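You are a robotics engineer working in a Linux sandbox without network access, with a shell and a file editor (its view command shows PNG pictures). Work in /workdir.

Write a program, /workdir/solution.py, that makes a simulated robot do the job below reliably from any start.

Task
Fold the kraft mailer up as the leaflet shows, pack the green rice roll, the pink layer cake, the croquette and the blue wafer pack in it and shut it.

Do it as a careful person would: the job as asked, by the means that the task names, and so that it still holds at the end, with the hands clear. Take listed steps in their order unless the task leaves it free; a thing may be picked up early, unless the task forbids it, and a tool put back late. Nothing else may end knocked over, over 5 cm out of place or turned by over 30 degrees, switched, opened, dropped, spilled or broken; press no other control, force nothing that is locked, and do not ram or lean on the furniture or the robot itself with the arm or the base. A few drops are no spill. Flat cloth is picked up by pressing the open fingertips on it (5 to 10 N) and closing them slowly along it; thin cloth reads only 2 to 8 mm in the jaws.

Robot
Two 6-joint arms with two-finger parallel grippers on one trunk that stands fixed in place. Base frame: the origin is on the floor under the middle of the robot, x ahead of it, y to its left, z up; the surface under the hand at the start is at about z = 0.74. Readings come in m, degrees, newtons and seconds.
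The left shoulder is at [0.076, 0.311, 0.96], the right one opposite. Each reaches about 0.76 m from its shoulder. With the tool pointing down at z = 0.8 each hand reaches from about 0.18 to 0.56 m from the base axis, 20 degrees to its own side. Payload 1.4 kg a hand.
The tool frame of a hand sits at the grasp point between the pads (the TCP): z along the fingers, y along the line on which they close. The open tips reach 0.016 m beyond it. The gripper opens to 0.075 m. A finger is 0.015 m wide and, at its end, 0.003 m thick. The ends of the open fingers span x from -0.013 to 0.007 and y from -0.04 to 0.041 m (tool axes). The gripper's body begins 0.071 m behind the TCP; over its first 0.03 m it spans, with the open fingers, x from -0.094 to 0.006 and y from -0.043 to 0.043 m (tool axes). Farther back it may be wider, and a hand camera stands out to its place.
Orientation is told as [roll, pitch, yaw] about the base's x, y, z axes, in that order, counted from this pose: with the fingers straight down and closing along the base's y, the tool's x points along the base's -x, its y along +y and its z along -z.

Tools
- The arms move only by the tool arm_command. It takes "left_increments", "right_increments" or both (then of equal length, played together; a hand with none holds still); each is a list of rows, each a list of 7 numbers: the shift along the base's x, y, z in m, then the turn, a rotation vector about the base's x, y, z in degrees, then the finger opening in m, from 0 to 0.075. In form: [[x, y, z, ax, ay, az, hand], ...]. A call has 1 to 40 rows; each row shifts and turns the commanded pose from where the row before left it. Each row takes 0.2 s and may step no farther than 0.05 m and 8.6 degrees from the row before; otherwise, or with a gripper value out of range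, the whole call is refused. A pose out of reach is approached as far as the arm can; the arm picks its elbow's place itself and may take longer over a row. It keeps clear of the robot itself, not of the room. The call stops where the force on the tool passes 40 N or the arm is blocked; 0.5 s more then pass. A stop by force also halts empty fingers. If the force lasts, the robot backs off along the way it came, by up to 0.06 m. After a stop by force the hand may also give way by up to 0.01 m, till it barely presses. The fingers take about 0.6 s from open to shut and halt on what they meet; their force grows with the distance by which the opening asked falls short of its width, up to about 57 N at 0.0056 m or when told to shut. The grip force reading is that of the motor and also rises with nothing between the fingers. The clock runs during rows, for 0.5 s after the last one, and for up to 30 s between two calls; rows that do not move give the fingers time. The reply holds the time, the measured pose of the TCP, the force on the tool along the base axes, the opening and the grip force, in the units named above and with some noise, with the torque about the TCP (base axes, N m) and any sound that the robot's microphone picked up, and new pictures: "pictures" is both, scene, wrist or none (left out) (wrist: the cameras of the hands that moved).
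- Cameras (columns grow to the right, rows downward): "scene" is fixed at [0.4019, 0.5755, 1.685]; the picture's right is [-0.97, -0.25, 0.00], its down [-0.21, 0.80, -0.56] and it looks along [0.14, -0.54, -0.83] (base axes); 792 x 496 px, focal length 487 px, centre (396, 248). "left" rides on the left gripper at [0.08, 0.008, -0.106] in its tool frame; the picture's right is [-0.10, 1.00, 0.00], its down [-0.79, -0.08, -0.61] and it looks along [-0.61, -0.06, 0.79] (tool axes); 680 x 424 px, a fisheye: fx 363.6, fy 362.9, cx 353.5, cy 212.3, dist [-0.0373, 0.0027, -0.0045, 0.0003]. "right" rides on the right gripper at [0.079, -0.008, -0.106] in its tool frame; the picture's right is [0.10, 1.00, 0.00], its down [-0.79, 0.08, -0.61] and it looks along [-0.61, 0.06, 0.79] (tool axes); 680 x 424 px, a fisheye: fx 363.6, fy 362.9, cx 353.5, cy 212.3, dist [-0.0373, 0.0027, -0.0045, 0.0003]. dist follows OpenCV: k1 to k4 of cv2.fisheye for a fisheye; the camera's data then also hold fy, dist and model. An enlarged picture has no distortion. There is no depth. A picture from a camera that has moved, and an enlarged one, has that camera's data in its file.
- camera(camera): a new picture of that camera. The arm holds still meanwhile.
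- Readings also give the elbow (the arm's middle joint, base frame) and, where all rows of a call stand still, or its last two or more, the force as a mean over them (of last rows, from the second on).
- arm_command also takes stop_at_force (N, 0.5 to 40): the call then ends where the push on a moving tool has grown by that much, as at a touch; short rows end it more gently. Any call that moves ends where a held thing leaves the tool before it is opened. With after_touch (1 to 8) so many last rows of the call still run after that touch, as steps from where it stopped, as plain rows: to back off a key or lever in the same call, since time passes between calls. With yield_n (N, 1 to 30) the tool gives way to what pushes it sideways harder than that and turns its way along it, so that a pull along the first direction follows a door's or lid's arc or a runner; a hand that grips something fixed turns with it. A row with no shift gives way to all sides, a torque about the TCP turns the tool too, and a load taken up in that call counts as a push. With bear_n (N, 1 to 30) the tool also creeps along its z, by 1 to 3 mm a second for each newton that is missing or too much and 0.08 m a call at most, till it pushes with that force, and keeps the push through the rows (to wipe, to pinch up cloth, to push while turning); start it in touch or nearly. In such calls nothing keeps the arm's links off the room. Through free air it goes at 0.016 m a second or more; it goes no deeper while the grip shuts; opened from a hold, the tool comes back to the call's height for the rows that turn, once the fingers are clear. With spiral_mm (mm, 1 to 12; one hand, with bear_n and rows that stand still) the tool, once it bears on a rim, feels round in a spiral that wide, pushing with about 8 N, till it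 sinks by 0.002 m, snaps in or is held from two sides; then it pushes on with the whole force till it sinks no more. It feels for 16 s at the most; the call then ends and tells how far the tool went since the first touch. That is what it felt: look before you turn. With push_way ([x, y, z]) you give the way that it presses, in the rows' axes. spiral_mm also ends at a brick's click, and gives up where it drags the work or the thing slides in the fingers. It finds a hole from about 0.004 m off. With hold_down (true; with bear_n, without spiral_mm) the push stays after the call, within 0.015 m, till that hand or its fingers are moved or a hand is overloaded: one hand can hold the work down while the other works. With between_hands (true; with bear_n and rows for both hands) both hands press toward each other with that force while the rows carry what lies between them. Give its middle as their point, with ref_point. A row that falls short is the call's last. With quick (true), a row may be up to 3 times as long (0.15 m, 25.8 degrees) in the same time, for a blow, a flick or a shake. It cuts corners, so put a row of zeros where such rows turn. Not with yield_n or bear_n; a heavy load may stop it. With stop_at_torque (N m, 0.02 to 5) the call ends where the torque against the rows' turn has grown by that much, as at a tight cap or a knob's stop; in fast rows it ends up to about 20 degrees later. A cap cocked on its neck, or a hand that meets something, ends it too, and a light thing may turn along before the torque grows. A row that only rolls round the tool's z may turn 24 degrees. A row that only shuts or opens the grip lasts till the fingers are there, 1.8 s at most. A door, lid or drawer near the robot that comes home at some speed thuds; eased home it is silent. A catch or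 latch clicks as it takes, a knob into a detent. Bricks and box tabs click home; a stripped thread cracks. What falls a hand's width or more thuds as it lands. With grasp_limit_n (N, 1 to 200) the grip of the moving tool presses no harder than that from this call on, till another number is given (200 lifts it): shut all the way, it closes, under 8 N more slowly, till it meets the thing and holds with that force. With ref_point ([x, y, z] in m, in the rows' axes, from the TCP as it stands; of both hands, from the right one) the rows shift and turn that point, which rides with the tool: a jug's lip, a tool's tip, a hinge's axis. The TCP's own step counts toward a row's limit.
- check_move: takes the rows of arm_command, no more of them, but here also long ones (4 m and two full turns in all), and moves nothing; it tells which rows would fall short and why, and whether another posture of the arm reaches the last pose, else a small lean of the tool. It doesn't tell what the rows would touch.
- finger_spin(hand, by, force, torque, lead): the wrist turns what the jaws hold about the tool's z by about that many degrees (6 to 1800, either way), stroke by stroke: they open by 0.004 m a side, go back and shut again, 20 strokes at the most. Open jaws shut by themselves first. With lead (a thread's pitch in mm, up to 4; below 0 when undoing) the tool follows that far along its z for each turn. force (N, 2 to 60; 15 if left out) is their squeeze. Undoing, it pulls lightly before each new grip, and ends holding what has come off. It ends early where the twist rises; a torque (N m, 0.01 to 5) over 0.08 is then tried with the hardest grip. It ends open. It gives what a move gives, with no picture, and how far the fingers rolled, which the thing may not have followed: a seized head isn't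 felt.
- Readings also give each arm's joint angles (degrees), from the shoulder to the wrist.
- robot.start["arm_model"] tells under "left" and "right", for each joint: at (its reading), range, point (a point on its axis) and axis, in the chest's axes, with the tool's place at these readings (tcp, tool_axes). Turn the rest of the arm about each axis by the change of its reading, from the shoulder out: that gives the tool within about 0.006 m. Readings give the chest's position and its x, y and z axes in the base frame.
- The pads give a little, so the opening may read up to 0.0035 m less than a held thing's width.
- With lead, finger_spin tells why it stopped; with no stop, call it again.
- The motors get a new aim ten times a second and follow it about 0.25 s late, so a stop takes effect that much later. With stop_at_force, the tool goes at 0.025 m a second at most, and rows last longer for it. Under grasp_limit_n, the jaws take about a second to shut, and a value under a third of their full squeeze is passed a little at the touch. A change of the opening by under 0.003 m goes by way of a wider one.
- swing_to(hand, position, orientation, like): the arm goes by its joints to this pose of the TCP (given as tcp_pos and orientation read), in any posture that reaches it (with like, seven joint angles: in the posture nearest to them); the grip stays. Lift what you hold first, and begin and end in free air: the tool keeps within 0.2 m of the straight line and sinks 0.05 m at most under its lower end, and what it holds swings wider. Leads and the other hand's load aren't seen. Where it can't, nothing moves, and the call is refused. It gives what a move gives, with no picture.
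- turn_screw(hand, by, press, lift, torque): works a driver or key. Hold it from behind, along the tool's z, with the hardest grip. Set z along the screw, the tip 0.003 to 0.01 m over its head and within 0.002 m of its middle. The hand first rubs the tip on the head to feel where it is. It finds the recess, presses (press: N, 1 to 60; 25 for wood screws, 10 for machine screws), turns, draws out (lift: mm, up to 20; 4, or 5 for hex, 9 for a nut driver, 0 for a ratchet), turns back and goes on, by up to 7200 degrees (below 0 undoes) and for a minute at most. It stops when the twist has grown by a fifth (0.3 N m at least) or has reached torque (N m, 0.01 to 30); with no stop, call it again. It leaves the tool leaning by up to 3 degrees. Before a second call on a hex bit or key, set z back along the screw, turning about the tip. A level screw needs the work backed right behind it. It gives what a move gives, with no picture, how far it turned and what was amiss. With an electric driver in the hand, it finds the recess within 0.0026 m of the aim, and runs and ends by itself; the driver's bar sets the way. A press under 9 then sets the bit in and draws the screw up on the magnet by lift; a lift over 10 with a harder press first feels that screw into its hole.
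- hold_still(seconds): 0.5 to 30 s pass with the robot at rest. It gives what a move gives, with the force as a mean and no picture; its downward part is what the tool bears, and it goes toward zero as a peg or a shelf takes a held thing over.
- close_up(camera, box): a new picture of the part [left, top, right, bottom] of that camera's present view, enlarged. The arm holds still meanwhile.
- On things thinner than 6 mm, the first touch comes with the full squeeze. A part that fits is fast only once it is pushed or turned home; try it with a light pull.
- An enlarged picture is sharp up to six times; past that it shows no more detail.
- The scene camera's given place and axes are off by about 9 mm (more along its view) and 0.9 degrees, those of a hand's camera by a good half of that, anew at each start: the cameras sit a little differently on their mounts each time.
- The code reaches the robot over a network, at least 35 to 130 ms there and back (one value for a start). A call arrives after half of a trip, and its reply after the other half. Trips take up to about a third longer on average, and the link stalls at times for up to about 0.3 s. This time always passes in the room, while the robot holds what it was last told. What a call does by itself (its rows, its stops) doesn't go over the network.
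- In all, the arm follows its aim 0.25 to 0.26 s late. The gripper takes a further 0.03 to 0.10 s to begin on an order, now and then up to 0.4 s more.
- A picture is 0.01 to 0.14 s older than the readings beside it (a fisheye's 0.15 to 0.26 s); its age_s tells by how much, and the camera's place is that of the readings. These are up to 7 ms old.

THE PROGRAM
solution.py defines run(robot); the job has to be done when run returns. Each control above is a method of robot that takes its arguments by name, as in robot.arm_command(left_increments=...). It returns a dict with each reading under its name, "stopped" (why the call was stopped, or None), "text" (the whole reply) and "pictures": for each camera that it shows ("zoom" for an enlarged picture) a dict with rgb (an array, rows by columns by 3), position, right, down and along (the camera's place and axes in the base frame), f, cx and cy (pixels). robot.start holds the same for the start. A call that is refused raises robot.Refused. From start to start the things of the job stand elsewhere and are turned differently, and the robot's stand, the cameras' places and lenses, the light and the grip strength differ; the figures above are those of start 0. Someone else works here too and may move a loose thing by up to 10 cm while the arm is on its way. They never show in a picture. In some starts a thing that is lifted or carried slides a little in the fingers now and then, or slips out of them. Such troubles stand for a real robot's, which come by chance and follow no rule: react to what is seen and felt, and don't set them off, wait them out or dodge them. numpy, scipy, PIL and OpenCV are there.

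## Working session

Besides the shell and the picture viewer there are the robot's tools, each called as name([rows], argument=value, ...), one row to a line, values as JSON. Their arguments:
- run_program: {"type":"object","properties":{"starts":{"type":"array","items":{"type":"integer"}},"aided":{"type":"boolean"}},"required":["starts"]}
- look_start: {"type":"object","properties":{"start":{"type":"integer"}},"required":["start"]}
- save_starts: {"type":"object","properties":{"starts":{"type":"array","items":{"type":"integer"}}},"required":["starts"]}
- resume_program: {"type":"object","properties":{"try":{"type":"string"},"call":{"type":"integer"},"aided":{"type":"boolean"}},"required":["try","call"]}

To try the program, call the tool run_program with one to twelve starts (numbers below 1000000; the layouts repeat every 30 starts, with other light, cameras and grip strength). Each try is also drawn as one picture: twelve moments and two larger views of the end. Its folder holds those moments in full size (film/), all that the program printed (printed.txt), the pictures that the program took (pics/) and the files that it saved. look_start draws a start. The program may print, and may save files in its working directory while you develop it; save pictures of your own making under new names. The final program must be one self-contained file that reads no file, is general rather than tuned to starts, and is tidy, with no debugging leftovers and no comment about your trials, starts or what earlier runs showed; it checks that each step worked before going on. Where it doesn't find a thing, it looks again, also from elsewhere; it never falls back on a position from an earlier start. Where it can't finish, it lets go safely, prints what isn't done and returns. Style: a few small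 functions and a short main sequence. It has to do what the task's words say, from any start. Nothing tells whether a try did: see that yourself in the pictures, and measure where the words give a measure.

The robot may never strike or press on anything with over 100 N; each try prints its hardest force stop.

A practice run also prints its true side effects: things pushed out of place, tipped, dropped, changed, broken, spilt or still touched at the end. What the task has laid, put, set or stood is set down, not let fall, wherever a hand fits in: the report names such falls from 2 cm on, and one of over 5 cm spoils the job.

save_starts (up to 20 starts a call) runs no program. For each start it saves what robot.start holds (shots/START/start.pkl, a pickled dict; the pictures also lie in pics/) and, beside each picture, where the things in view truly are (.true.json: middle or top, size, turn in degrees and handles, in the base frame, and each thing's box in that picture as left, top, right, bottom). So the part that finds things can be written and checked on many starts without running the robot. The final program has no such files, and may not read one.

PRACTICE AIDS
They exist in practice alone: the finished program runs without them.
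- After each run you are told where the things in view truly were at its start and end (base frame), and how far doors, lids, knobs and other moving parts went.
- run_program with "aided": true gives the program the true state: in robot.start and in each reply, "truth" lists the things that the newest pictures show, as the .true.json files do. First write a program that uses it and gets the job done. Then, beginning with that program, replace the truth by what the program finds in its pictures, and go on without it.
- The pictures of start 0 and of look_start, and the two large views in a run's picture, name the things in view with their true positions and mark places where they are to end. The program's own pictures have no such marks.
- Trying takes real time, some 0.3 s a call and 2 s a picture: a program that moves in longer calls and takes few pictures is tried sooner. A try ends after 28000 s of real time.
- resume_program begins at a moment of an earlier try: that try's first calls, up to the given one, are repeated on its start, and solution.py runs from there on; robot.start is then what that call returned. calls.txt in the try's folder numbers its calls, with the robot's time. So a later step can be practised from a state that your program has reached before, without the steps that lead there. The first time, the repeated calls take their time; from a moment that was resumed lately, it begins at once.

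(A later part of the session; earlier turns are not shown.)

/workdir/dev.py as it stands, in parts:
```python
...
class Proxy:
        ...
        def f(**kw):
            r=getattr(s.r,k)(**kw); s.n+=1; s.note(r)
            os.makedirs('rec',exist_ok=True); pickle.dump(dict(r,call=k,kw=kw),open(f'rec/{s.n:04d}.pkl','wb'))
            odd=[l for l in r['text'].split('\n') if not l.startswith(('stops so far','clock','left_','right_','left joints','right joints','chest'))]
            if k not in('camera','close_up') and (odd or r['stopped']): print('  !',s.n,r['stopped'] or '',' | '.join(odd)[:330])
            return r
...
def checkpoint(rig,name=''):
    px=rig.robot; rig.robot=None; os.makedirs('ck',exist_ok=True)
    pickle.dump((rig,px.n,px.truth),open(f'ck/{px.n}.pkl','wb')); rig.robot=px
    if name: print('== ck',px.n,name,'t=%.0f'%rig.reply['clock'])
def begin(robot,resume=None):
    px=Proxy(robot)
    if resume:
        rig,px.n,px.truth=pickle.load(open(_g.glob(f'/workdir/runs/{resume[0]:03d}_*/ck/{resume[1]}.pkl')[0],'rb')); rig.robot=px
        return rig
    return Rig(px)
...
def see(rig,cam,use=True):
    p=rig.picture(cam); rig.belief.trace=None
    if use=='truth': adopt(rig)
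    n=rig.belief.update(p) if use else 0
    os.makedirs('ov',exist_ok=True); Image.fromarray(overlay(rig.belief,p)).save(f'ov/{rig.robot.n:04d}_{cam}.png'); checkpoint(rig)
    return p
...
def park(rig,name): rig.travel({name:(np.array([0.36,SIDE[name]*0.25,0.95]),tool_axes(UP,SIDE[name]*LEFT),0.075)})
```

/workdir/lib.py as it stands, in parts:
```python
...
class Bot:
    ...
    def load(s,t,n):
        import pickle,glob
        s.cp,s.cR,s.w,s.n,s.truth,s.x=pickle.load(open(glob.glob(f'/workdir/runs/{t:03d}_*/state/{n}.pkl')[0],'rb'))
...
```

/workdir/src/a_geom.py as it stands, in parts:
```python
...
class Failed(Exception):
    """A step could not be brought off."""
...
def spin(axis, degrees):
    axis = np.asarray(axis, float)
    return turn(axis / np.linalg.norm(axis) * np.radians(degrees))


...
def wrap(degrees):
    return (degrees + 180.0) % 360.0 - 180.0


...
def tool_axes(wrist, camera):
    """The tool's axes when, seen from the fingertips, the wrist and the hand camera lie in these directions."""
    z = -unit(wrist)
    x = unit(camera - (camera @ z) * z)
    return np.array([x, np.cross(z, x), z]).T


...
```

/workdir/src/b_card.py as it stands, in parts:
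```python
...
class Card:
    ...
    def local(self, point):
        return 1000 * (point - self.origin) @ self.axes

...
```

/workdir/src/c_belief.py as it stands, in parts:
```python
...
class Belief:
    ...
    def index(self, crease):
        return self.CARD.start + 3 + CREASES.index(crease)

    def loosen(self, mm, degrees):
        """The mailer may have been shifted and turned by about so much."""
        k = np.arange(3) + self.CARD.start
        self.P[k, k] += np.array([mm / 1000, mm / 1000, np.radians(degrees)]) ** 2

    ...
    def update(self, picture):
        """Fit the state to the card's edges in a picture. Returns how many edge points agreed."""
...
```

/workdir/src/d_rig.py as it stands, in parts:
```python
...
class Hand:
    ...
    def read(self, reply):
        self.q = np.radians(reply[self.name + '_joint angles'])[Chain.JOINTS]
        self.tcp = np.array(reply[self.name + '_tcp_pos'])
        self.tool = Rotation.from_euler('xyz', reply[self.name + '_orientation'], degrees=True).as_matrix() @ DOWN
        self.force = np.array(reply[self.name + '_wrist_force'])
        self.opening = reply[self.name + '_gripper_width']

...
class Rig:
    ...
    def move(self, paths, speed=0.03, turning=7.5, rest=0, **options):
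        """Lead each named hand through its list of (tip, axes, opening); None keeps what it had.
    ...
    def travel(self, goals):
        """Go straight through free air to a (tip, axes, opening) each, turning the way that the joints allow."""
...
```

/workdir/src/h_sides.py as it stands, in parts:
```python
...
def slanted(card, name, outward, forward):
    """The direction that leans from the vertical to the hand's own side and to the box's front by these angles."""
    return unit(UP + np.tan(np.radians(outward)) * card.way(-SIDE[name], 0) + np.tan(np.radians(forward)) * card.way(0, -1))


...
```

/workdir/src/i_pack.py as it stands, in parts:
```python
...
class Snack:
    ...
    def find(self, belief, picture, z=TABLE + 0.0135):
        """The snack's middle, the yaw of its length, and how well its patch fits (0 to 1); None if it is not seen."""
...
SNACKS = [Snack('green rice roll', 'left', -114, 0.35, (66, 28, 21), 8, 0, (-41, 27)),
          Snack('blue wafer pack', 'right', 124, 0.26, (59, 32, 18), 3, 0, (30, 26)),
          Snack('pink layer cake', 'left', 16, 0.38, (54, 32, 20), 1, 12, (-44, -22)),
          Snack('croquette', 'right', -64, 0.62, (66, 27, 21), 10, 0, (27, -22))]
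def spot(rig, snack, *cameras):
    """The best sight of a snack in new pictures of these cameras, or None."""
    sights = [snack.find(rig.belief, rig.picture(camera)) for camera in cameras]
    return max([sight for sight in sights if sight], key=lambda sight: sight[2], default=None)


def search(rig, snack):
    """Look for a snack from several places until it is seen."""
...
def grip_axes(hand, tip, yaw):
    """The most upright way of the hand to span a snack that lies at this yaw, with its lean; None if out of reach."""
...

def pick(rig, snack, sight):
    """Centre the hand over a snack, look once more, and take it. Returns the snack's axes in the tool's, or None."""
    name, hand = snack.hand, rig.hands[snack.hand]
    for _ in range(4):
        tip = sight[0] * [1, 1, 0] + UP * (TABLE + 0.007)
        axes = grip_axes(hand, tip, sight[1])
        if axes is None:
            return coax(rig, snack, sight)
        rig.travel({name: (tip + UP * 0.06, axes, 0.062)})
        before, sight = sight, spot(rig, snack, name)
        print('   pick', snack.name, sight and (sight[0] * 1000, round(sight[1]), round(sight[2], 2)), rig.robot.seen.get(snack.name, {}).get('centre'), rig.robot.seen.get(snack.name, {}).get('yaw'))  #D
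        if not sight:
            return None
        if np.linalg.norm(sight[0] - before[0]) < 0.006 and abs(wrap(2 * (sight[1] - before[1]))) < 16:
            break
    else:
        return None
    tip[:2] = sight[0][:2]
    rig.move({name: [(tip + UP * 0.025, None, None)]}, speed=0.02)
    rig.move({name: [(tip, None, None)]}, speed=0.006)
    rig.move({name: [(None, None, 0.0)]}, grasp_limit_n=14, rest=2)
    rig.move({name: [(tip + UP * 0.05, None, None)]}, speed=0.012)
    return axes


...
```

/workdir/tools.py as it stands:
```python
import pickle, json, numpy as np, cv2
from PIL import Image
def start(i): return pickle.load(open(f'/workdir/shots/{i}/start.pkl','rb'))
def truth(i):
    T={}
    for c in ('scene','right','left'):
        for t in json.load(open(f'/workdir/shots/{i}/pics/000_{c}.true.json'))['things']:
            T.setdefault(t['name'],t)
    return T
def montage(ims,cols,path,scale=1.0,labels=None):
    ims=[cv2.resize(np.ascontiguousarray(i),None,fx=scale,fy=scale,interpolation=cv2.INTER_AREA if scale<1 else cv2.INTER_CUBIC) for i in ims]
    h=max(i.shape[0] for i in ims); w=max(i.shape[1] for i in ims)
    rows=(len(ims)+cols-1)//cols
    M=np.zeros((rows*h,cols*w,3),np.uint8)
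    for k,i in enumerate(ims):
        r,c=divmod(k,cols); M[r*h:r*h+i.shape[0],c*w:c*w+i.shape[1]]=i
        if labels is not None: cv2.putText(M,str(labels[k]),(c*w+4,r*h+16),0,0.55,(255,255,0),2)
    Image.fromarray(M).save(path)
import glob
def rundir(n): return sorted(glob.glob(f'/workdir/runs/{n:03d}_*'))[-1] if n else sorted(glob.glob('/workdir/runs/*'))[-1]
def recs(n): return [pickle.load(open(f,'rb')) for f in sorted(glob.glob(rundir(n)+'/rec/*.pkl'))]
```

resume_program(try="060_start15", call=167, aided=true)

```text
start 15: the program ran to its end; ended at 401 s after 64 calls; force stops 0; side effects: layer cake was dropped, not set down; pink layer cake was let fall 6 cm into its place; picture: runs/070_start15/film.png
truly, at the start (base frame, m): kraft mailer middle [0.432, 0.083, 0.741], turned -72.0 degrees; green rice roll middle [0.443, 0.393, 0.754], turned -84.0 degrees; kraft mailer inside top [0.436, 0.085, 0.742], turned -72.0 degrees; pink layer cake middle [0.523, 0.396, 0.754], turned -93.0 degrees; croquette middle [0.41, -0.343, 0.754], turned 159.0 degrees; blue wafer pack middle [0.385, -0.419, 0.753], turned 168.0 degrees; kraft mailer left outer wall middle [0.394, 0.2, 0.741], turned to -0.0 degrees (shut 90.0, open 0.0); kraft mailer left front ear middle [0.313, 0.166, 0.741], turned to -0.0 degrees (shut 90.0, open 0.0); kraft mailer left wall top middle [0.384, 0.232, 0.741], turned to 0.0 degrees (shut 90.0, open 0.0); kraft mailer left inner wall middle [0.374, 0.263, 0.741], turned to 0.0 degrees (shut 90.0, open 0.0); kraft mailer right front ear middle [0.384, -0.053, 0.741], turned to -0.0 degrees (shut 90.0, open 0.0); kraft mailer front wall middle [0.348, 0.056, 0.741], turned to 0.0 degrees (shut 90.0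, open 0.0); kraft mailer left back ear middle [0.48, 0.22, 0.741], turned to 0.0 degrees (shut 90.0, open 0.0); kraft mailer back wall middle [0.517, 0.111, 0.741], turned to -0.0 degrees (shut 90.0, open 0.0); kraft mailer right wall top middle [0.48, -0.065, 0.741], turned to 0.0 degrees (shut 90.0, open 0.0); kraft mailer right inner wall middle [0.49, -0.096, 0.741], turned to 0.0 degrees (shut 90.0, open 0.0)
truly, at the end (base frame, m): kraft mailer middle [0.454, -0.002, 0.741], turned -96.0 degrees; green rice roll middle [0.464, 0.419, 0.754], turned -80.0 degrees; kraft mailer inside top [0.458, -0.002, 0.742], turned -96.0 degrees; pink layer cake middle [0.431, 0.041, 0.752], turned 89.0 degrees; croquette middle [0.431, -0.036, 0.752], turned -89.0 degrees; blue wafer pack middle [0.474, -0.036, 0.751], turned -90.0 degrees; kraft mailer right lid wing middle [0.505, -0.115, 0.861], turned to 0.7 degrees (shut 90.0, open 0.0); kraft mailer right wall top middle [0.445, -0.091, 0.803], turned to 88.7 degrees (shut 90.0, open 0.0); kraft mailer left lid wing middle [0.528, 0.098, 0.861], turned to 0.4 degrees (shut 90.0, open 0.0); kraft mailer left wall top middle [0.463, 0.087, 0.803], turned to 86.8 degrees (shut 90.0, open 0.0); kraft mailer right outer wall middle [0.445, -0.093, 0.772], turned to 89.6 degrees (shut 90.0, open 0.0); kraft mailer right inner wall middle [0.445, -0.088, 0.773], turned to 90.6 degrees (shut 90.0, open 0.0); snack tray middle [0.398, -0.381, 0.745], turned 162.0 degrees; kraft mailer left outer wall middle [0.464, 0.09, 0.772], turned to 89.6 degrees (shut 90.0, open 0.0); kraft mailer left inner wall middle [0.463, 0.085, 0.773], turned to 92.6 degrees (shut 90.0, open 0.0); kraft mailer tuck flap middle [0.52, -0.009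, 0.944], turned to 0.6 degrees (shut 90.0, open 0.0)
truly, parts that move: kraft mailer left outer wall turns from 90 (shut) to 0 (open) degrees: -0 at the start, -0 to 89.6 on the way, 89.6 at the end; kraft mailer left front ear turns from 90 (shut) to 0 (open) degrees: -0 at the start, -0 to 89.5 on the way, 89.5 at the end; kraft mailer left wall top turns from 90 (shut) to 0 (open) degrees: 0 at the start, 0 to 87.5 on the way, 86.8 at the end; kraft mailer left inner wall turns from 90 (shut) to 0 (open) degrees: 0 at the start, 0 to 92.7 on the way, 92.6 at the end; kraft mailer right front ear turns from 90 (shut) to 0 (open) degrees: -0 at the start, -0 to 89.5 on the way, 89.5 at the end; kraft mailer front wall turns from 90 (shut) to 0 (open) degrees: 0 at the start, 0 to 91.2 on the way, 90.8 at the end; kraft mailer left back ear turns from 90 (shut) to 0 (open) degrees: 0 at the start, 0 to 89.5 on the way, 89.5 at the end; kraft mailer back wall turns from 90 (shut) to 0 (open) degrees: -0 at the start, -0 to 88.2 on the way, 88.2 at the end
    E [443.6  -3.6] -89.8 {'front': 91, 'back': 89, 'front ear L': 85, 'back ear L': 90, 'outer L': 90, 'top L': 90, 'inner L': 90, 'front ear R': 86, 'back ear R': 91, 'outer R': 91, 'top R': 90, 'inner R': 90}
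   pick green rice roll (array([435.5, 395.5, 753.5]), -84, np.float64(0.94)) [0.443, 0.393, 0.754] -84.0
green rice roll False 0.0
   held green rice roll 0.0 None
  placed None [0.464, 0.419, 0.754] -80.0 [0.448, -0.006, 0.741] -90.0
   pick blue wafer pack (array([ 376.7, -419.7,  753.5]), -12, np.float64(0.86)) [0.385, -0.419, 0.753] 168.0
blue wafer pack True 0.0316
   held blue wafer pack 0.0317 (array([-1.8,  0.2,  6.5]), -90, np.float64(0.87))
  ! 192  the right forearm leant on something, up to 6 N
  placed (array([31. , 30.2, 12. ]), -87, np.float64(0.74)) [0.478, -0.036, 0.751] -89.0 [0.463, -0.001, 0.741] -95.0
   pick pink layer cake (array([516.3, 398. , 753.5]), 87, np.float64(0.89)) [0.523, 0.396, 0.754] -93.0
pink layer cake True 0.0318
   held pink layer cake 0.0318 (array([4.2, 1.1, 6.5]), 89, np.float64(0.79))
  placed (array([-44.4,  -8.2,  12. ]), 89, np.float64(0.94)) [0.439, 0.041, 0.752] 90.0 [0.464, -0.001, 0.741] -94.0
   pick croquette (array([ 400.2, -349.3,  753.5]), -22, np.float64(0.95)) [0.41, -0.343, 0.754] 159.0
croquette True 0.0265
   held croquette 0.0265 (array([-7.8,  0.8,  6.5]), -90, np.float64(0.86))
  placed (array([ 33.2, -17.5,  12. ]), -88, np.float64(0.85)) [0.431, -0.036, 0.752] -89.0 [0.454, -0.002, 0.741] -96.0
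== ck 231 packed t=401
```

```bash
cd /workdir; cat > rr.py <<'E'
import pickle,glob,sys,numpy as np
np.set_printoptions(precision=1,suppress=True,linewidth=220)
run,h,a,b=sys.argv[1],sys.argv[2],int(sys.argv[3]),int(sys.argv[4])
d=sorted(glob.glob('runs/*'))[-1] if run=='last' else sorted(glob.glob(f'runs/{int(run):03d}_*'))[-1] if run.isdigit() else 'runs/'+run
for n in range(a,b+1):
    try: r=pickle.load(open(f'{d}/rec/{n:04d}.pkl','rb'))
    except FileNotFoundError: continue
    if r['call']=='camera':
        print(n,'cam',r['kw']['camera'],[(t['name'][:8],t['centre'],t['yaw']) for t in r.get('truth',[]) if len(sys.argv)>5 and any(w in t['name'] for w in sys.argv[5].split(','))]); continue
    odd=[l for l in r['text'].split('\n') if not l.startswith(('stops so far','clock','left_','right_','left joints','right joints','chest'))]
    print(n,r['clock'],{k[0]:len(v) for k,v in r['kw'].items() if 'incr' in k},np.array(r[h+'_tcp_pos'])*1000,'F',r[h+'_wrist_force'],'w',r[h+'_gripper_width'],r[h+'_grip_force'],r['stopped'] or '',odd or '')
E
python3 rr.py 70 left 168 182 roll; python3 rr.py 70 left 200 214 cake; python3 rr.py 70 right 186 196 wafer
```

```text
168 294.0 {'l': 13} [ 383.3  376.1 1000.4] F [-5.7, -2.8, -3.5] w 0.0 40.3  
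169 cam left [('green ri', [0.443, 0.393, 0.754], -84.0)]
170 297.5 {'l': 14} [446.8 398.6 827.4] F [5.6, 2.0, -0.4] w 0.0623 0.0  
171 cam left [('green ri', [0.443, 0.393, 0.754], -84.0)]
172 298.7 {'l': 2} [444.3 395.  793.1] F [1.5, 0.4, 1.0] w 0.0623 0.1  
173 300.3 {'l': 5} [445.1 395.4 782.1] F [-1.8, 0.3, 8.7] w 0.0623 0.1  
174 305.1 {'l': 3} [458.  396.  782.5] F [1.3, 0.1, 6.5] w 0.0 0.0  
175 306.7 {'l': 5} [444.6 393.5 822. ] F [-5.7, -1.0, -1.6] w 0.0 0.2  
176 312.7 {'l': 27} [418.8 188.2 855.7] F [1.8, -1.5, 1.4] w 0.0 0.0  
177 314.5 {'l': 6} [416.8  29.6 854.8] F [-6.2, 5.5, -1.6] w 0.0 0.0  
178 cam left [('green ri', [0.464, 0.419, 0.754], -80.0)]
179 cam left [('green ri', [0.464, 0.419, 0.754], -80.0)]
180 316.8 {'l': 6} [359.6 245.7 971.4] F [3.9, -1.2, 1.3] w 0.0749 0.1  
181 320.0 {'r': 13} [359.6 245.8 971.4] F [1.9, -0.7, 1.1] w 0.0749 0.0  
182 cam right [('green ri', [0.464, 0.419, 0.754], -80.0)]
200 350.1 {'l': 12} [528.5 400.7 830.5] F [9.2, 2.0, 0.3] w 0.0621 0.1  
201 cam left [('pink lay', [0.523, 0.396, 0.754], -93.0)]
202 351.2 {'l': 2} [524.3 399.7 794.1] F [-3.2, -2.0, 1.1] w 0.0621 0.0  
203 352.8 {'l': 5} [524.  400.  769.2] F [1.7, -0.9, 0.3] w 0.0621 0.0  
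204 356.2 {'l': 3} [523.1 399.6 766.4] F [1.5, 0.0, -0.8] w 0.0318 12.1  
205 357.8 {'l': 5} [523.9 400.1 820.8] F [1.8, 0.6, -1.0] w 0.0318 12.1  
206 363.2 {'l': 24} [420.9 186.8 855. ] F [1.2, 0.9, -3.5] w 0.0318 12.1  
207 365.1 {'l': 6} [415.9  30.5 854.9] F [-7.8, 6.5, -1.7] w 0.0318 11.8  
208 cam left [('pink lay', [0.421, 0.033, 0.845], 91.0)]
209 366.6 {'l': 4} [424.4  36.9 817.2] F [0.7, -1.7, 13.7] w 0.0318 12.6  
210 368.0 {'l': 4} [425.1  36.5 815.6] F [0.3, -3.3, 20.8] w 0.0318 12.7  
211 370.2 {'l': 5} [430.2  36.6 816.5] F [-1.9, 1.0, 18.8] w 0.0422 0.3  
212 372.0 {'l': 6} [411.7  36.6 863.9] F [-0.2, 1.3, -2.0] w 0.0419 0.1  
213 cam left [('pink lay', [0.439, 0.041, 0.752], 90.0)]
214 374.2 {'l': 6} [360.6 248.5 968.6] F [2.4, -2.1, 0.8] w 0.0751 0.0  
186 324.3 {'r': 5} [ 382.9 -425.2  761.4] F [0.3, 0.2, 1.1] w 0.0624 0.0  
187 327.5 {'r': 3} [ 382.3 -426.   759.9] F [1.2, -0.8, 1.4] w 0.0316 13.2  
188 329.1 {'r': 5} [ 383.1 -426.1  815.4] F [-0.8, -0.7, -1.0] w 0.0316 13.1  
189 332.5 {'r': 14} [ 423.7 -200.3  853.1] F [-5.4, -2.7, -0.1] w 0.0317 12.8  
190 334.3 {'r': 6} [419.9 -26.4 851.8] F [-7.9, -7.8, -0.4] w 0.0317 13.7  
191 cam right [('blue waf', [0.424, -0.033, 0.84], -89.0)]
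192 336.3 {'r': 6} [474.1 -23.9 786. ] F [0.1, 0.8, 0.6] w 0.0316 13.4  ['the right forearm leant on something, up to 6 N']
193 337.7 {'r': 4} [468.7 -27.1 767.8] F [-7.0, -6.4, 4.1] w 0.0317 13.3  
194 339.8 {'r': 5} [473.6 -27.1 769.8] F [-0.2, 1.4, 1.8] w 0.0416 0.1  
195 341.6 {'r': 6} [456.  -23.8 862.3] F [0.0, -0.6, -0.8] w 0.0416 0.0  
196 cam right [('blue waf', [0.478, -0.036, 0.751], -89.0)]
```

View /workdir/runs/070_start15/film.png

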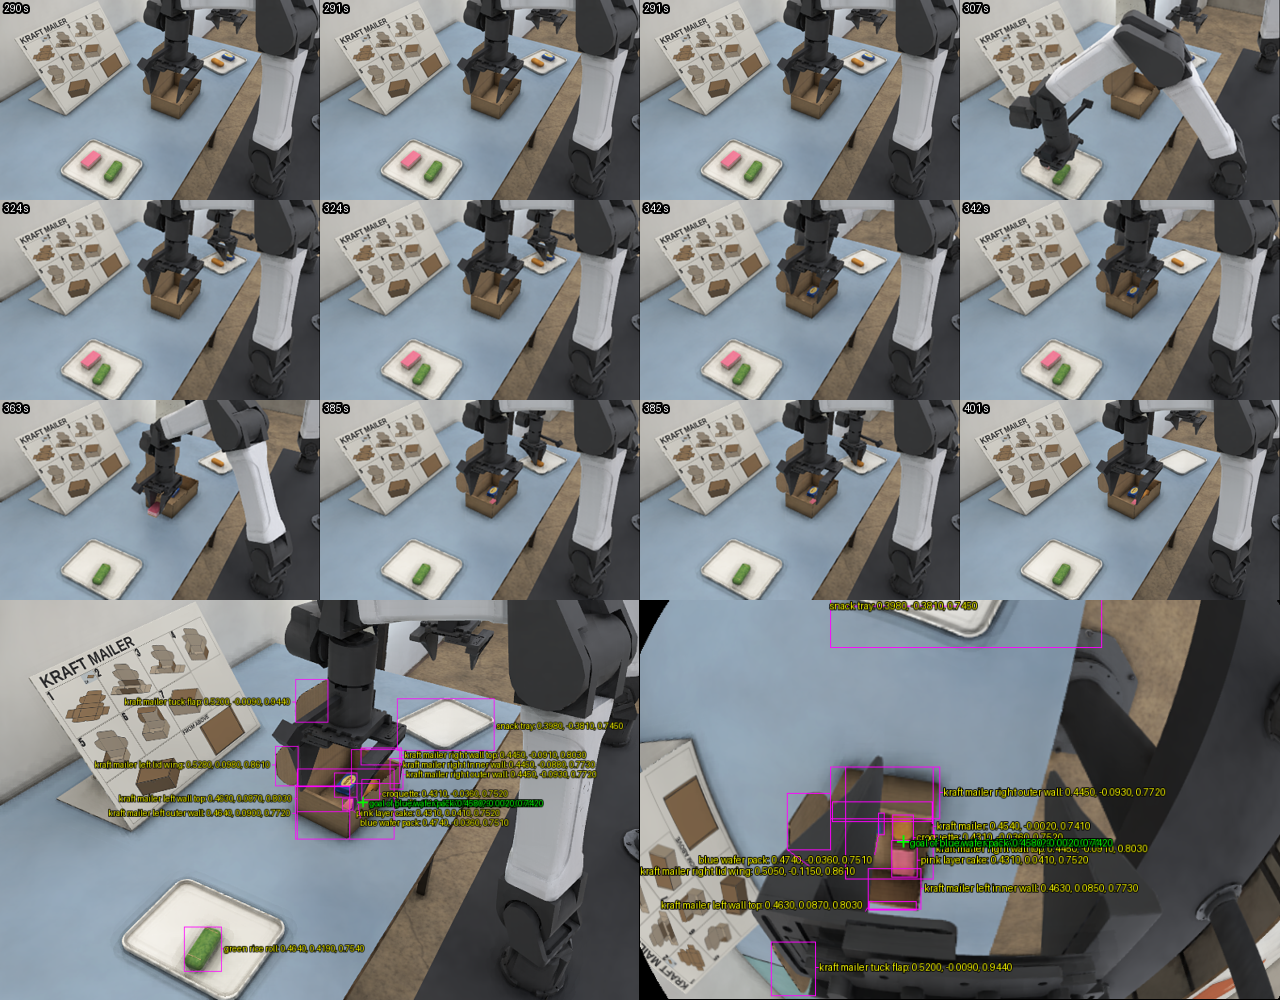

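```bash
cd /workdir; python3 - <<'E'
s=open('src/i_pack.py').read()
a=s.index("def pick(")
s=s[:a]+'''def lower(rig, name, tip, slack):
    """Go gently down to a point. Returns whether the fingertips got to within so much of its height."""
    rig.move({name: [(tip, None, None)]}, speed=0.007)
    return rig.hands[name].pose()[0][2] < tip[2] + slack


def holds(rig, snack):
    return 0.014 < rig.hands[snack.hand].opening < snack.size[1] + 0.008


def pick(rig, snack, sight):
    """Close in on a snack, looking on the way, and take it. Returns whether the hand holds it."""
    name, height = snack.hand, 0.06
    for _ in range(6):
        tip = sight[0] * [1, 1, 0] + UP * (TABLE + 0.007)
        axes = grip_axes(rig.hands[name], tip, sight[1])
        if axes is None:
            coax(rig, snack, sight)
            return False
        rig.travel({name: (tip + UP * height, axes, 0.062)})
        before, sight = sight, spot(rig, snack, name)
        print('   pick', snack.name, height, sight and (sight[0] * 1000, round(sight[1]), round(sight[2], 2)), rig.robot.seen.get(snack.name, {}).get('centre'), rig.robot.seen.get(snack.name, {}).get('yaw'))  #D
        if not sight:
            return False
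        if np.linalg.norm(sight[0] - before[0]) > 0.009 or abs(wrap(2 * (sight[1] - before[1]))) > 16:
            rig.move({name: [(tip + UP * 0.06, None, None)]})
            height = 0.06
        elif height > 0.03:
            height = 0.026
        else:
            tip[:2] = sight[0][:2]
            if lower(rig, name, tip, 0.009):
                rig.move({name: [(None, None, 0.0)]}, grasp_limit_n=14, rest=2)
            rig.move({name: [(tip + UP * 0.05, None, None)]}, speed=0.012)
            return holds(rig, snack)
    return False


def place(rig, snack):
    """Carry a snack to its place in the box and set it down there. Returns whether it was still held by then."""
    name, hand, belief, (u, v) = snack.hand, rig.hands[snack.hand], rig.belief, snack.slot
    lean = min(np.degrees(np.arcsin(-hand.aim[1][2, 0])), 22)

    def pose(u, v, z):
        card = belief.card()
        return card.at(u, v, z), tool_axes(slanted(card, name, lean, 21 if snack.slot[1] > 0 else 4), card.way(-SIDE[name], 0)), 0.0

    rig.travel({name: pose(-SIDE[name] * 200, -20, 95)})
    for _ in range(4):
        if not holds(rig, snack):
            return False
        rig.move({name: [pose(u, -10, 95)]})
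        picture = rig.picture(name)
        belief.loosen(8, 4)
        n = belief.update(picture)
        tip = hand.pose()[0]
        sight = snack.find(belief, picture, tip[2] + 0.0065)
        off = np.clip(1000 * (sight[0] - tip) @ belief.card().axes[:, 0], -20, 20) if sight else 0.0
        print('   held', snack.name, n, round(hand.opening, 4), sight and (belief.card().local(sight[0]) - belief.card().local(tip), round(sight[1]), round(sight[2], 2)))  #D
        rig.move({name: [pose(u - off, v - 6, 80)]})
        if lower(rig, name, pose(u - off, v - 6, 46)[0], 0.009) and lower(rig, name, pose(u - off, v, 5)[0], 0.01):
            held, width = holds(rig, snack), hand.opening
            rig.move({name: [(None, None, width + more) for more in (0.0, 0.004, 0.008, 0.01)]}, grasp_limit_n=200, rest=1)
            rig.move({name: [(pose(u - off, v - 12 * (v > 0), 40)[0], None, None), (pose(u, -15, 100)[0], None, None)]}, speed=0.02)
            return held
    raise Failed(f'the {snack.name} would not go down into the box')
'''
open('src/i_pack.py','w').write(s)
E
cat > solution.py <<'E'
import sys
sys.path.insert(0,'/workdir')
from dev import *
def run(robot):
    rig=begin(robot,(60,167)); b=rig.belief
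    for k in SNACKS:
        for _ in range(3):
            if pick(rig,k,search(rig,k)) and place(rig,k): break
        b.loosen(5,3); p=see(rig,k.hand); f=k.find(b,p,TABLE+0.012); c=b.card(); t=rig.robot.seen.get(k.name,{}); m=rig.robot.truth.get('kraft mailer',{})
        print('  placed',f and (c.local(f[0]),round(f[1]),round(f[2],2)),'true',t and (np.array(t['centre'])-m['centre'])@spin(UP,m['yaw'])*1000,t.get('yaw'),m.get('centre'),m.get('yaw'))
        park(rig,k.hand)
    checkpoint(rig,'packed')
E
```

```text
(no output)
```

resume_program(try="060_start15", call=167, aided=true)

```text
start 15: the program ran to its end; ended at 416 s after 84 calls; force stops 0; side effects: none; picture: runs/071_start15/film.png
truly, at the start (base frame, m): kraft mailer middle [0.432, 0.083, 0.741], turned -72.0 degrees; green rice roll middle [0.443, 0.393, 0.754], turned -84.0 degrees; kraft mailer inside top [0.436, 0.085, 0.742], turned -72.0 degrees; pink layer cake middle [0.523, 0.396, 0.754], turned -93.0 degrees; croquette middle [0.41, -0.343, 0.754], turned 159.0 degrees; blue wafer pack middle [0.385, -0.419, 0.753], turned 168.0 degrees; kraft mailer left outer wall middle [0.394, 0.2, 0.741], turned to -0.0 degrees (shut 90.0, open 0.0); kraft mailer left front ear middle [0.313, 0.166, 0.741], turned to -0.0 degrees (shut 90.0, open 0.0); kraft mailer left wall top middle [0.384, 0.232, 0.741], turned to 0.0 degrees (shut 90.0, open 0.0); kraft mailer left inner wall middle [0.374, 0.263, 0.741], turned to 0.0 degrees (shut 90.0, open 0.0); kraft mailer right front ear middle [0.384, -0.053, 0.741], turned to -0.0 degrees (shut 90.0, open 0.0); kraft mailer front wall middle [0.348, 0.056, 0.741], turned to 0.0 degrees (shut 90.0, open 0.0);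 kraft mailer left back ear middle [0.48, 0.22, 0.741], turned to 0.0 degrees (shut 90.0, open 0.0); kraft mailer back wall middle [0.517, 0.111, 0.741], turned to -0.0 degrees (shut 90.0, open 0.0); kraft mailer right wall top middle [0.48, -0.065, 0.741], turned to 0.0 degrees (shut 90.0, open 0.0); kraft mailer right inner wall middle [0.49, -0.096, 0.741], turned to 0.0 degrees (shut 90.0, open 0.0)
truly, at the end (base frame, m): kraft mailer middle [0.438, -0.005, 0.741], turned -90.0 degrees; green rice roll middle [0.471, 0.039, 0.752], turned 91.0 degrees; kraft mailer inside top [0.442, -0.005, 0.742], turned -90.0 degrees; pink layer cake middle [0.428, 0.041, 0.752], turned 92.0 degrees; croquette middle [0.423, -0.026, 0.752], turned -90.0 degrees; blue wafer pack middle [0.469, -0.032, 0.751], turned -90.0 degrees; kraft mailer right lid wing middle [0.5, -0.111, 0.861], turned to 0.7 degrees (shut 90.0, open 0.0); kraft mailer left lid wing middle [0.499, 0.102, 0.861], turned to 0.4 degrees (shut 90.0, open 0.0); kraft mailer right wall top middle [0.438, -0.095, 0.803], turned to 89.0 degrees (shut 90.0, open 0.0); kraft mailer left wall top middle [0.437, 0.085, 0.803], turned to 86.7 degrees (shut 90.0, open 0.0); kraft mailer right outer wall middle [0.439, -0.097, 0.772], turned to 89.6 degrees (shut 90.0, open 0.0); kraft mailer right inner wall middle [0.438, -0.092, 0.773], turned to 90.6 degrees (shut 90.0, open 0.0); snack tray middle [0.398, -0.381, 0.745], turned 162.0 degrees; kraft mailer left outer wall middle [0.437, 0.087, 0.772], turned to 89.6 degrees (shut 90.0, open 0.0); kraft mailer right back ear middle [0.472, -0.094, 0.771], turned to 89.5 degrees (shut 90.0, open 0.0); kraft mailer left inner wall middle [0.437, 0.082, 0.773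], turned to 92.6 degrees (shut 90.0, open 0.0)
truly, parts that move: kraft mailer left outer wall turns from 90 (shut) to 0 (open) degrees: -0 at the start, -0 to 89.6 on the way, 89.6 at the end; kraft mailer left front ear turns from 90 (shut) to 0 (open) degrees: -0 at the start, -0 to -0 on the way, -0 at the end; kraft mailer left wall top turns from 90 (shut) to 0 (open) degrees: 0 at the start, 0 to 87.5 on the way, 86.7 at the end; kraft mailer left inner wall turns from 90 (shut) to 0 (open) degrees: 0 at the start, 0 to 92.7 on the way, 92.6 at the end; kraft mailer right front ear turns from 90 (shut) to 0 (open) degrees: -0 at the start, -0 to -0 on the way, -0 at the end; kraft mailer front wall turns from 90 (shut) to 0 (open) degrees: 0 at the start, 0 to 90.3 on the way, 89.1 at the end; kraft mailer left back ear turns from 90 (shut) to 0 (open) degrees: 0 at the start, 0 to 89.5 on the way, 89.5 at the end; kraft mailer back wall turns from 90 (shut) to 0 (open) degrees: -0 at the start, -0 to 88.2 on the way, 88.2 at the end
   pick green rice roll 0.06 (array([435.6, 394.8, 753.5]), -84, np.float64(0.93)) [0.443, 0.393, 0.754] -84.0
   pick green rice roll 0.026 (array([465.6, 419.5, 753.5]), -84, np.float64(0.8)) [0.474, 0.421, 0.754] -90.0
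   pick green rice roll 0.06 (array([466.4, 424.9, 753.5]), -90, np.float64(0.92)) [0.474, 0.421, 0.754] -90.0
   pick green rice roll 0.026 (array([466.3, 424.1, 753.5]), -90, np.float64(0.92)) [0.474, 0.421, 0.754] -90.0
   held green rice roll 140 0.0276 (array([4.4, 0.7, 6.5]), -85, np.float64(0.85))
  placed (array([-42.4,  29. ,  12. ]), -89, np.float64(0.95)) true [-44.  29.  11.] 91.0 [0.447, -0.006, 0.741] -90.0
   pick blue wafer pack 0.06 (array([ 376.4, -420.6,  753.5]), -11, np.float64(0.86)) [0.385, -0.419, 0.753] 168.0
   pick blue wafer pack 0.026 (array([ 375.2, -420.3,  753.5]), -12, np.float64(0.84)) [0.385, -0.419, 0.753] 168.0
   held blue wafer pack 101 0.0315 (array([-2.8, -2.7,  6.5]), 87, np.float64(0.87))
  placed (array([28.7, 29.3, 12. ]), 89, np.float64(0.81)) true [27.5 29.5 10. ] -90.0 [0.449, -0.005, 0.741] -89.0
   pick pink layer cake 0.06 (array([515.8, 398.9, 753.5]), 86, np.float64(0.91)) [0.524, 0.396, 0.754] -94.0
   pick pink layer cake 0.06 (array([517.1, 398.5, 753.5]), 86, np.float64(0.9)) [0.524, 0.396, 0.754] -94.0
   pick pink layer cake 0.026 (array([516.2, 397.5, 753.5]), 85, np.float64(0.87)) [0.524, 0.396, 0.754] -94.0
   held pink layer cake 101 0.0314 (array([3.1, 0.7, 6.5]), -87, np.float64(0.8))
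  placed (array([-45.2, -10.6,  12. ]), -88, np.float64(0.94)) true [-45. -11.  11.] 92.0 [0.442, -0.005, 0.741] -90.0
   pick croquette 0.06 (array([ 400.7, -345.7,  753.5]), -22, np.float64(0.95)) [0.41, -0.343, 0.754] 159.0
   pick croquette 0.026 (array([ 400.2, -345.4,  753.5]), -22, np.float64(0.95)) [0.41, -0.343, 0.754] 159.0
   held croquette 103 0.0263 (array([1. , 5.5, 6.5]), -78, np.float64(0.64))
  placed (array([ 20., -14.,  12.]), -90, np.float64(0.88)) true [ 21. -15.  11.] -90.0 [0.438, -0.005, 0.741] -90.0
== ck 251 packed t=416
```

```bash
cd /workdir; ls runs/065_start15 | head -20; for n in 038 043 044; do f=$(ls -d runs/${n}_*)/solution.py; [ -f $f ] && { echo "#### $n"; sed -n '4,$p' $f; }; done
```

```text
calls.txt
ck
film
film.png
ov
pics
printed.txt
rec
solution.py
#### 038
def run(robot):
    rig=begin(robot,(32,28)); b=rig.belief
    c=b.card(); out=c.way(0,-1); hinge=Hinge(c.at(30,-58,0.8),out)
    press_on(rig,'left',c.at(30,15,1.6),tool_axes(leaning(-out,45),-c.way(1,0)),20)
    say(rig,'left')
    b.loosen(2,0.5); see(rig,'right'); c=b.card(); hinge=Hinge(c.at(30,-58,0.8),c.way(0,-1))
    scoop(rig,'right',hinge,61,55)
    b.expect('front',20,10); b.loosen(2,0.5); see(rig,'right'); ang(rig); print(b.card().angle['front'],b.doubt('front'))
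    st=[(8,80,40),(12,45,40),(60,45,40),(90,45,35),(120,45,30),(140,45,25),(155,45,20)]
    for a in zip(st,st[1:]):
        sweep(rig,'right',hinge,a); see(rig,'right',False); line(rig,'right','front',tag=str(a[1]))
    sweep(rig,'right',hinge,[(155,45,20),(60,45,30),(45,80,30)])
    b.expect('front',82,10); b.loosen(2,0.5); see(rig,'right'); ang(rig); print(b.card().angle['front'],b.doubt('front'))
#### 043
def run(robot):
    rig=begin(robot,(38,32)); b=rig.belief
    c=b.card(); hinge=Hinge(c.at(30,-58,0.8),c.way(0,-1))
    scoop(rig,'right',hinge,61,70)
    b.expect('front',25,10); b.loosen(2,0.5); see(rig,'right'); ang(rig); print(b.card().angle['front'],b.doubt('front'))
    c=b.card(); out=c.way(0,1); cam=-c.way(1,0)
    rig.move({'right':[(c.at(30,-130,90),None,None)]})
    lift_off(rig,'left')
    rig.move({'left':[(c.at(0,300,90),tool_axes(leaning(out,5),cam),0.04)]},speed=0.045)
    press_on(rig,'right',c.at(0,-28,1.6),tool_axes(leaning(-out,45),cam),20)
    say(rig,'right')
    b.loosen(2,0.5); see(rig,'left'); c=b.card(); hinge=Hinge(c.at(0,58,0.8),c.way(0,1)); ang(rig)
    scoop(rig,'left',hinge,232.7,60)
    b.expect('back',15,10); b.expect('lid',0,3); b.loosen(2,0.5); see(rig,'left'); ang(rig); print(b.card().angle['back'],b.doubt('back'))
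    sweep(rig,'left',hinge,[(25,260,55),(8,255,55),(10,210,55),(55,210,55),(70,170,55),(75,45,50),(120,45,30)])
    st=[(120,45,30),(140,45,25),(155,45,20),(170,45,20),(70,45,35),(55,80,45)]
    for a in zip(st,st[1:]):
        sweep(rig,'left',hinge,a); see(rig,'left',False); line(rig,'left','back','lid','tuck',tag=str(a[1]))
    see(rig,'scene',False); ang(rig)
#### 044
def run(robot):
    rig=begin(robot,(43,65)); b=rig.belief; c=b.card()
    b.expect('back',80,6); b.expect('lid',0,3)
    for n in 'LR': b.expect('back ear '+n,-6,4)
    rig.move({'left':[(c.at(0,200,120),None,None),(np.array([0.36,0.33,0.98]),tool_axes(UP,LEFT),0.075)]},speed=0.045)
    lift_off(rig,'right',0.05)
    b.loosen(2,0.5); see(rig,'left'); see(rig,'right'); ang(rig); print({k:round(v) for k,v in b.card().angle.items() if abs(v)>2})
    h=Hold(rig,'right',40,-1,0); h.take(); say(rig,'right'); see(rig,'right',False); ang(rig)
    h.bend(105,90); say(rig,'right'); see(rig,'right',False); ang(rig)
    h.carry(0.44,0.0,-75); say(rig,'right'); see(rig,'left'); ang(rig); c=b.card(); print(c.origin*1000,c.yaw)
    h.release(55); see(rig,'right');  see(rig,'left'); ang(rig); c=b.card(); print(c.origin*1000,c.yaw,c.angle['front'])
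    rig.move({'right':[(np.array([0.36,-0.25,0.95]),tool_axes(UP,-LEFT),0.075)]},speed=0.045)
    h=Hold(rig,'left'); h.take(); h.bend(90); h.carry(0.44,0.0,-90); say(rig,'left'); see(rig,'right'); ang(rig); c=b.card(); print(c.origin*1000,c.yaw)
    see(rig,'scene',False)
```

```bash
cd /workdir; for n in 049 053 059 060 065; do f=$(ls -d runs/${n}_*)/solution.py; [ -f $f ] && { echo "#### $n"; sed -n '4,$p' $f; }; done; for n in 045 046 047 048 050 051 052 054 055 056 057 058; do grep -h "begin(robot" runs/${n}_*/solution.py | cut -c1-50| sed "s/^/$n/"; done
```

```text
#### 049
def est(rig): c=rig.belief.card(); print('    E',c.origin[:2]*1000,round(c.yaw,1),{k:round(v) for k,v in c.angle.items() if abs(v)>2})
def run(robot):
    rig=begin(robot,(44,81)); b=rig.belief
    rig.move({'right':[(np.array([0.36,-0.25,0.95]),tool_axes(UP,-LEFT),0.075)]},speed=0.045)
    h=front_hold(rig,'left'); h.take(); h.bend({'front':90}); h.carry(0.42,0.0,-90); b.expect('back',72,6); see(rig,'right'); ang(rig); est(rig)
    c=b.card()
    press_on(rig,'right',c.at(60,18,1.6),tool_axes(slanted(c,'right',30,0),c.way(1,0)),15)
    flatten_front(rig,'left',12.5); see(rig,'left'); ang(rig); est(rig)
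    rig.move({'left':[(*h.pose(b.card()),0.04)]}); h.shut(); h.bend({'front':90})
    lift_off(rig,'right'); rig.move({'right':[(np.array([0.36,-0.25,0.95]),tool_axes(UP,-LEFT),0.075)]},speed=0.045)
    see(rig,'right'); ang(rig); est(rig)
    for w in ('back','front'):
        fold_ear(rig,'right',w); b.expect('back',66,8); b.loosen(2,1); see(rig,'right'); ang(rig); est(rig)
    see(rig,'scene',False)
#### 053
def run(robot):
    rig=begin(robot,(49,91)); b=rig.belief
    h=front_hold(rig,'left')
    flatten_front(rig,'left',17); see(rig,'left'); ang(rig); est(rig)
    rig.move({'left':[(*h.pose(b.card()),0.04)]}); h.shut(); h.bend({'front':90})
    lift_off(rig,'right'); park(rig,'right'); see(rig,'right')
    for w in ('back','front'):
        fold_ear(rig,'right',w); b.expect('back',66,8); b.loosen(2,1); see(rig,'right')
    h.release(); b.expect('front',89,5); park(rig,'left'); see(rig,'left'); see(rig,'right'); ang(rig); est(rig)
    h=front_hold(rig,'right'); h.take(); h.bend({'front':90}); see(rig,'left')
    for w in ('back','front'):
        fold_ear(rig,'left',w); b.expect('back',62,8); b.loosen(2,1); see(rig,'left')
    e=Hold(rig,'left','back ear L',(-127,88),(-1.07,1),(-1,-1))
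    e.take(); e.bend({'back':90,'back ear L':90},force=8)
    h.release(); b.expect('front',89,5); park(rig,'right'); see(rig,'right'); ang(rig); est(rig)
    checkpoint(rig,'before side')
    roll_side(rig,'right',e)
    rig.move({'right':[(None,None,w) for w in(0.01,0.015,0.02,0.03)]},rest=2)
    see(rig,'right',False); ang(rig)
#### 059
def run(robot):
    rig=begin(robot,(53,137)); b=rig.belief
    e=Hold(rig,'left','back ear L',(-127,88),(-1.07,1),(-1,-1))
    h=roll_side(rig,'right',e)
    e.release(); b.expect('back',88,3); park(rig,'left'); see(rig,'left'); ang(rig); est(rig)
    h2=roll_side(rig,'left',h)
    h.release(); h2.release(); park(rig,'left'); park(rig,'right')
    for c in ('left','right','scene'): see(rig,c)
    ang(rig); est(rig); checkpoint(rig,'walls done')
#### 060
def run(robot):
    rig=begin(robot,(59,150)); b=rig.belief
    h=side_hold(rig,'right')
    h2=roll_side(rig,'left',h)
    h.release(); h2.release(); park(rig,'left'); park(rig,'right')
    for c in ('left','right','scene'): see(rig,c)
    ang(rig); est(rig); checkpoint(rig,'walls done')
#### 065
def run(robot):
    rig=begin(robot,(60,167)); b=rig.belief
    def show(t,h='right',cam='scene'): see(rig,cam,False); line(rig,h,'lid','tuck','wing L','wing R','back','front',tag=t)
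    side=Hold(rig,'left','lid',(-60,208),(-1.43,1),(-1,-1.43),85); side.take(); see(rig,'right'); card=b.card()
    h=lid_hold(rig); path=wing_path(card,h)
    rig.travel({'right':(path[0][0]+card.way(1,0)*0.02+UP*0.03-card.way(0,1)*0.04,*path[0][1:3])}); rig.move({'right':path[:1]}); show('before')
    rig.move({'right':path[1:5]},speed=0.015); show('60')
    rig.move({'right':path[5:8]},speed=0.015); show('130')
    rig.move({'right':path[8:]},speed=0.015); rig.move({'right':[(*h.pose(card),0.0)]},rest=3); show('flat')
    b.expect('wing R',172,1)
    side.release(); see(rig,'left'); est(rig); card=b.card(); checkpoint(rig,'R holds lid')
    A=tool_axes(slanted(card,'left',55,0),card.way(-1,0))
    keep=lambda c:(*h.pose(c),0.0)
    wing=fingertip('wing L',(-121,192,-5),A,2)
    rig.move({'left':[(card.on('wing L',-175,200,-12),A,0.0),(card.on('wing L',-121,192,-12),A,0.0)]},speed=0.04)
    follow(rig,{'wing L':102},{'left':wing}); show('wing L','left')
    follow(rig,{'lid':45},{'left':wing,'right':keep}); show('45','left')
    card=b.card()
    rig.move({'left':[(card.on('wing L',-121,192,-20),None,None),(card.on('wing L',-121,192,-60)+UP*0.05,None,None)]}); b.expect('wing L',88,1); show('L off','left')
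    checkpoint(rig,'wing in')
045    rig=begin(robot,(44,89)); b=rig.belief; c=b.ca
046    rig=begin(robot,(45,117)); b=rig.belief; c=b.c
047    rig=begin(robot,(44,89)); b=rig.belief; c=b.ca
048    rig=begin(robot,(38,32)); b=rig.belief
050    rig=begin(robot,(49,112)); b=rig.belief
051    rig=begin(robot,(50,143)); b=rig.belief; c=b.c
052    rig=begin(robot,(51,166)); b=rig.belief; c=b.c
054    rig=begin(robot,(53,153)); b=rig.belief
055    rig=begin(robot,(53,153)); b=rig.belief
056    rig=begin(robot,(53,137)); b=rig.belief
057    rig=begin(robot,(56,142)); b=rig.belief; name=
058    rig=begin(robot,(56,142)); b=rig.belief; name=
```

```bash
cd /workdir; cat > t16.py <<'E'
from dev import *
from tools import *
import json
for s in range(30):
    tr={}
    for c in ('scene','right','left'):
        for t in json.load(open(f'/workdir/shots/{s}/pics/000_{c}.true.json'))['things']:
            if 'tray' in t['name']: tr[t['centre'][1]>0]=t
    T=truth(s); ext={}
    for k,t in tr.items():
        P=np.array(t['centre'])+np.array([[a*t['size'][0]/2,b*t['size'][1]/2,0] for a in(-1,1) for b in (-1,1)])@spin(UP,t['yaw']).T
        ext[k]=(P[:,1].min() if k else P[:,1].max(),P[:,0].min(),P[:,0].max())
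    left=min(ext.get(True,[0.4])[0],0.4); right=max(ext.get(False,[-0.4])[0],-0.4)
    middle = (max(right, min(left - 0.6, -0.3)) + min(left, max(right + 0.6, 0.3))) / 2
    m=T['kraft mailer']
    print(s,'L %.2f x%.2f-%.2f'%ext[True] if True in ext else '', 'R %.2f x%.2f-%.2f'%ext[False] if False in ext else '','mid %.2f'%middle,'gap %.2f'%(left-right),m['centre'][:2],m['yaw'])
E
python3 t16.py
```

```text
0 L 0.29 x0.44-0.68  mid -0.01 gap 0.69 [0.464, -0.024] 63.0
1 L 0.24 x0.30-0.55  mid -0.06 gap 0.64 [0.5, -0.096] 49.0
2 L 0.29 x0.27-0.52 R -0.27 x0.49-0.65 mid 0.01 gap 0.56 [0.42, -0.076] -103.0
3   mid 0.00 gap 0.80 [0.348, 0.072] -65.0
4   mid 0.00 gap 0.80 [0.509, -0.027] 101.0
5   mid 0.00 gap 0.80 [0.485, -0.148] 88.0
6   mid 0.00 gap 0.80 [0.43, 0.037] -122.0
7 L 0.36 x0.30-0.55  mid 0.00 gap 0.76 [0.407, -0.066] 32.0
8 L 0.11 x0.33-0.57 R -0.46 x0.37-0.60 mid -0.14 gap 0.51 [0.48, -0.253] 55.0
9 L 0.34 x0.38-0.54  mid 0.00 gap 0.74 [0.465, 0.037] -144.0
10   mid 0.00 gap 0.80 [0.404, 0.022] -132.0
11   mid 0.00 gap 0.80 [0.358, 0.036] -78.0
12   mid 0.00 gap 0.80 [0.442, 0.103] 48.0
13 L 0.20 x0.36-0.61  mid -0.10 gap 0.60 [0.347, -0.047] -139.0
14   mid 0.00 gap 0.80 [0.347, 0.019] 47.0
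15   mid 0.00 gap 0.80 [0.432, 0.083] -72.0
16  R -0.20 x0.39-0.63 mid 0.10 gap 0.60 [0.461, 0.118] -96.0
17   mid 0.00 gap 0.80 [0.462, -0.105] -123.0
18   mid 0.00 gap 0.80 [0.355, 0.057] -51.0
19 L 0.23 x0.42-0.66  mid -0.07 gap 0.63 [0.396, -0.081] -86.0
20   mid 0.00 gap 0.80 [0.558, -0.081] 134.0
21   mid 0.00 gap 0.80 [0.446, 0.03] -120.0
22  R -0.22 x0.41-0.62 mid 0.08 gap 0.62 [0.468, 0.099] -78.0
23 L 0.20 x0.34-0.57  mid -0.10 gap 0.60 [0.456, -0.045] -70.0
24   mid 0.00 gap 0.80 [0.45, 0.015] 172.0
25 L 0.09 x0.36-0.60 R -0.42 x0.25-0.50 mid -0.16 gap 0.49 [0.343, -0.188] 104.0
26 L 0.22 x0.48-0.66  mid -0.08 gap 0.62 [0.52, -0.1] 28.0
27 L 0.13 x0.34-0.58 R -0.38 x0.36-0.58 mid -0.12 gap 0.52 [0.353, -0.127] -105.0
28 L 0.41 x0.30-0.51  mid 0.00 gap 0.80 [0.443, -0.024] -30.0
29 L 0.27 x0.26-0.48  mid -0.03 gap 0.67 [0.375, -0.038] -103.0
```

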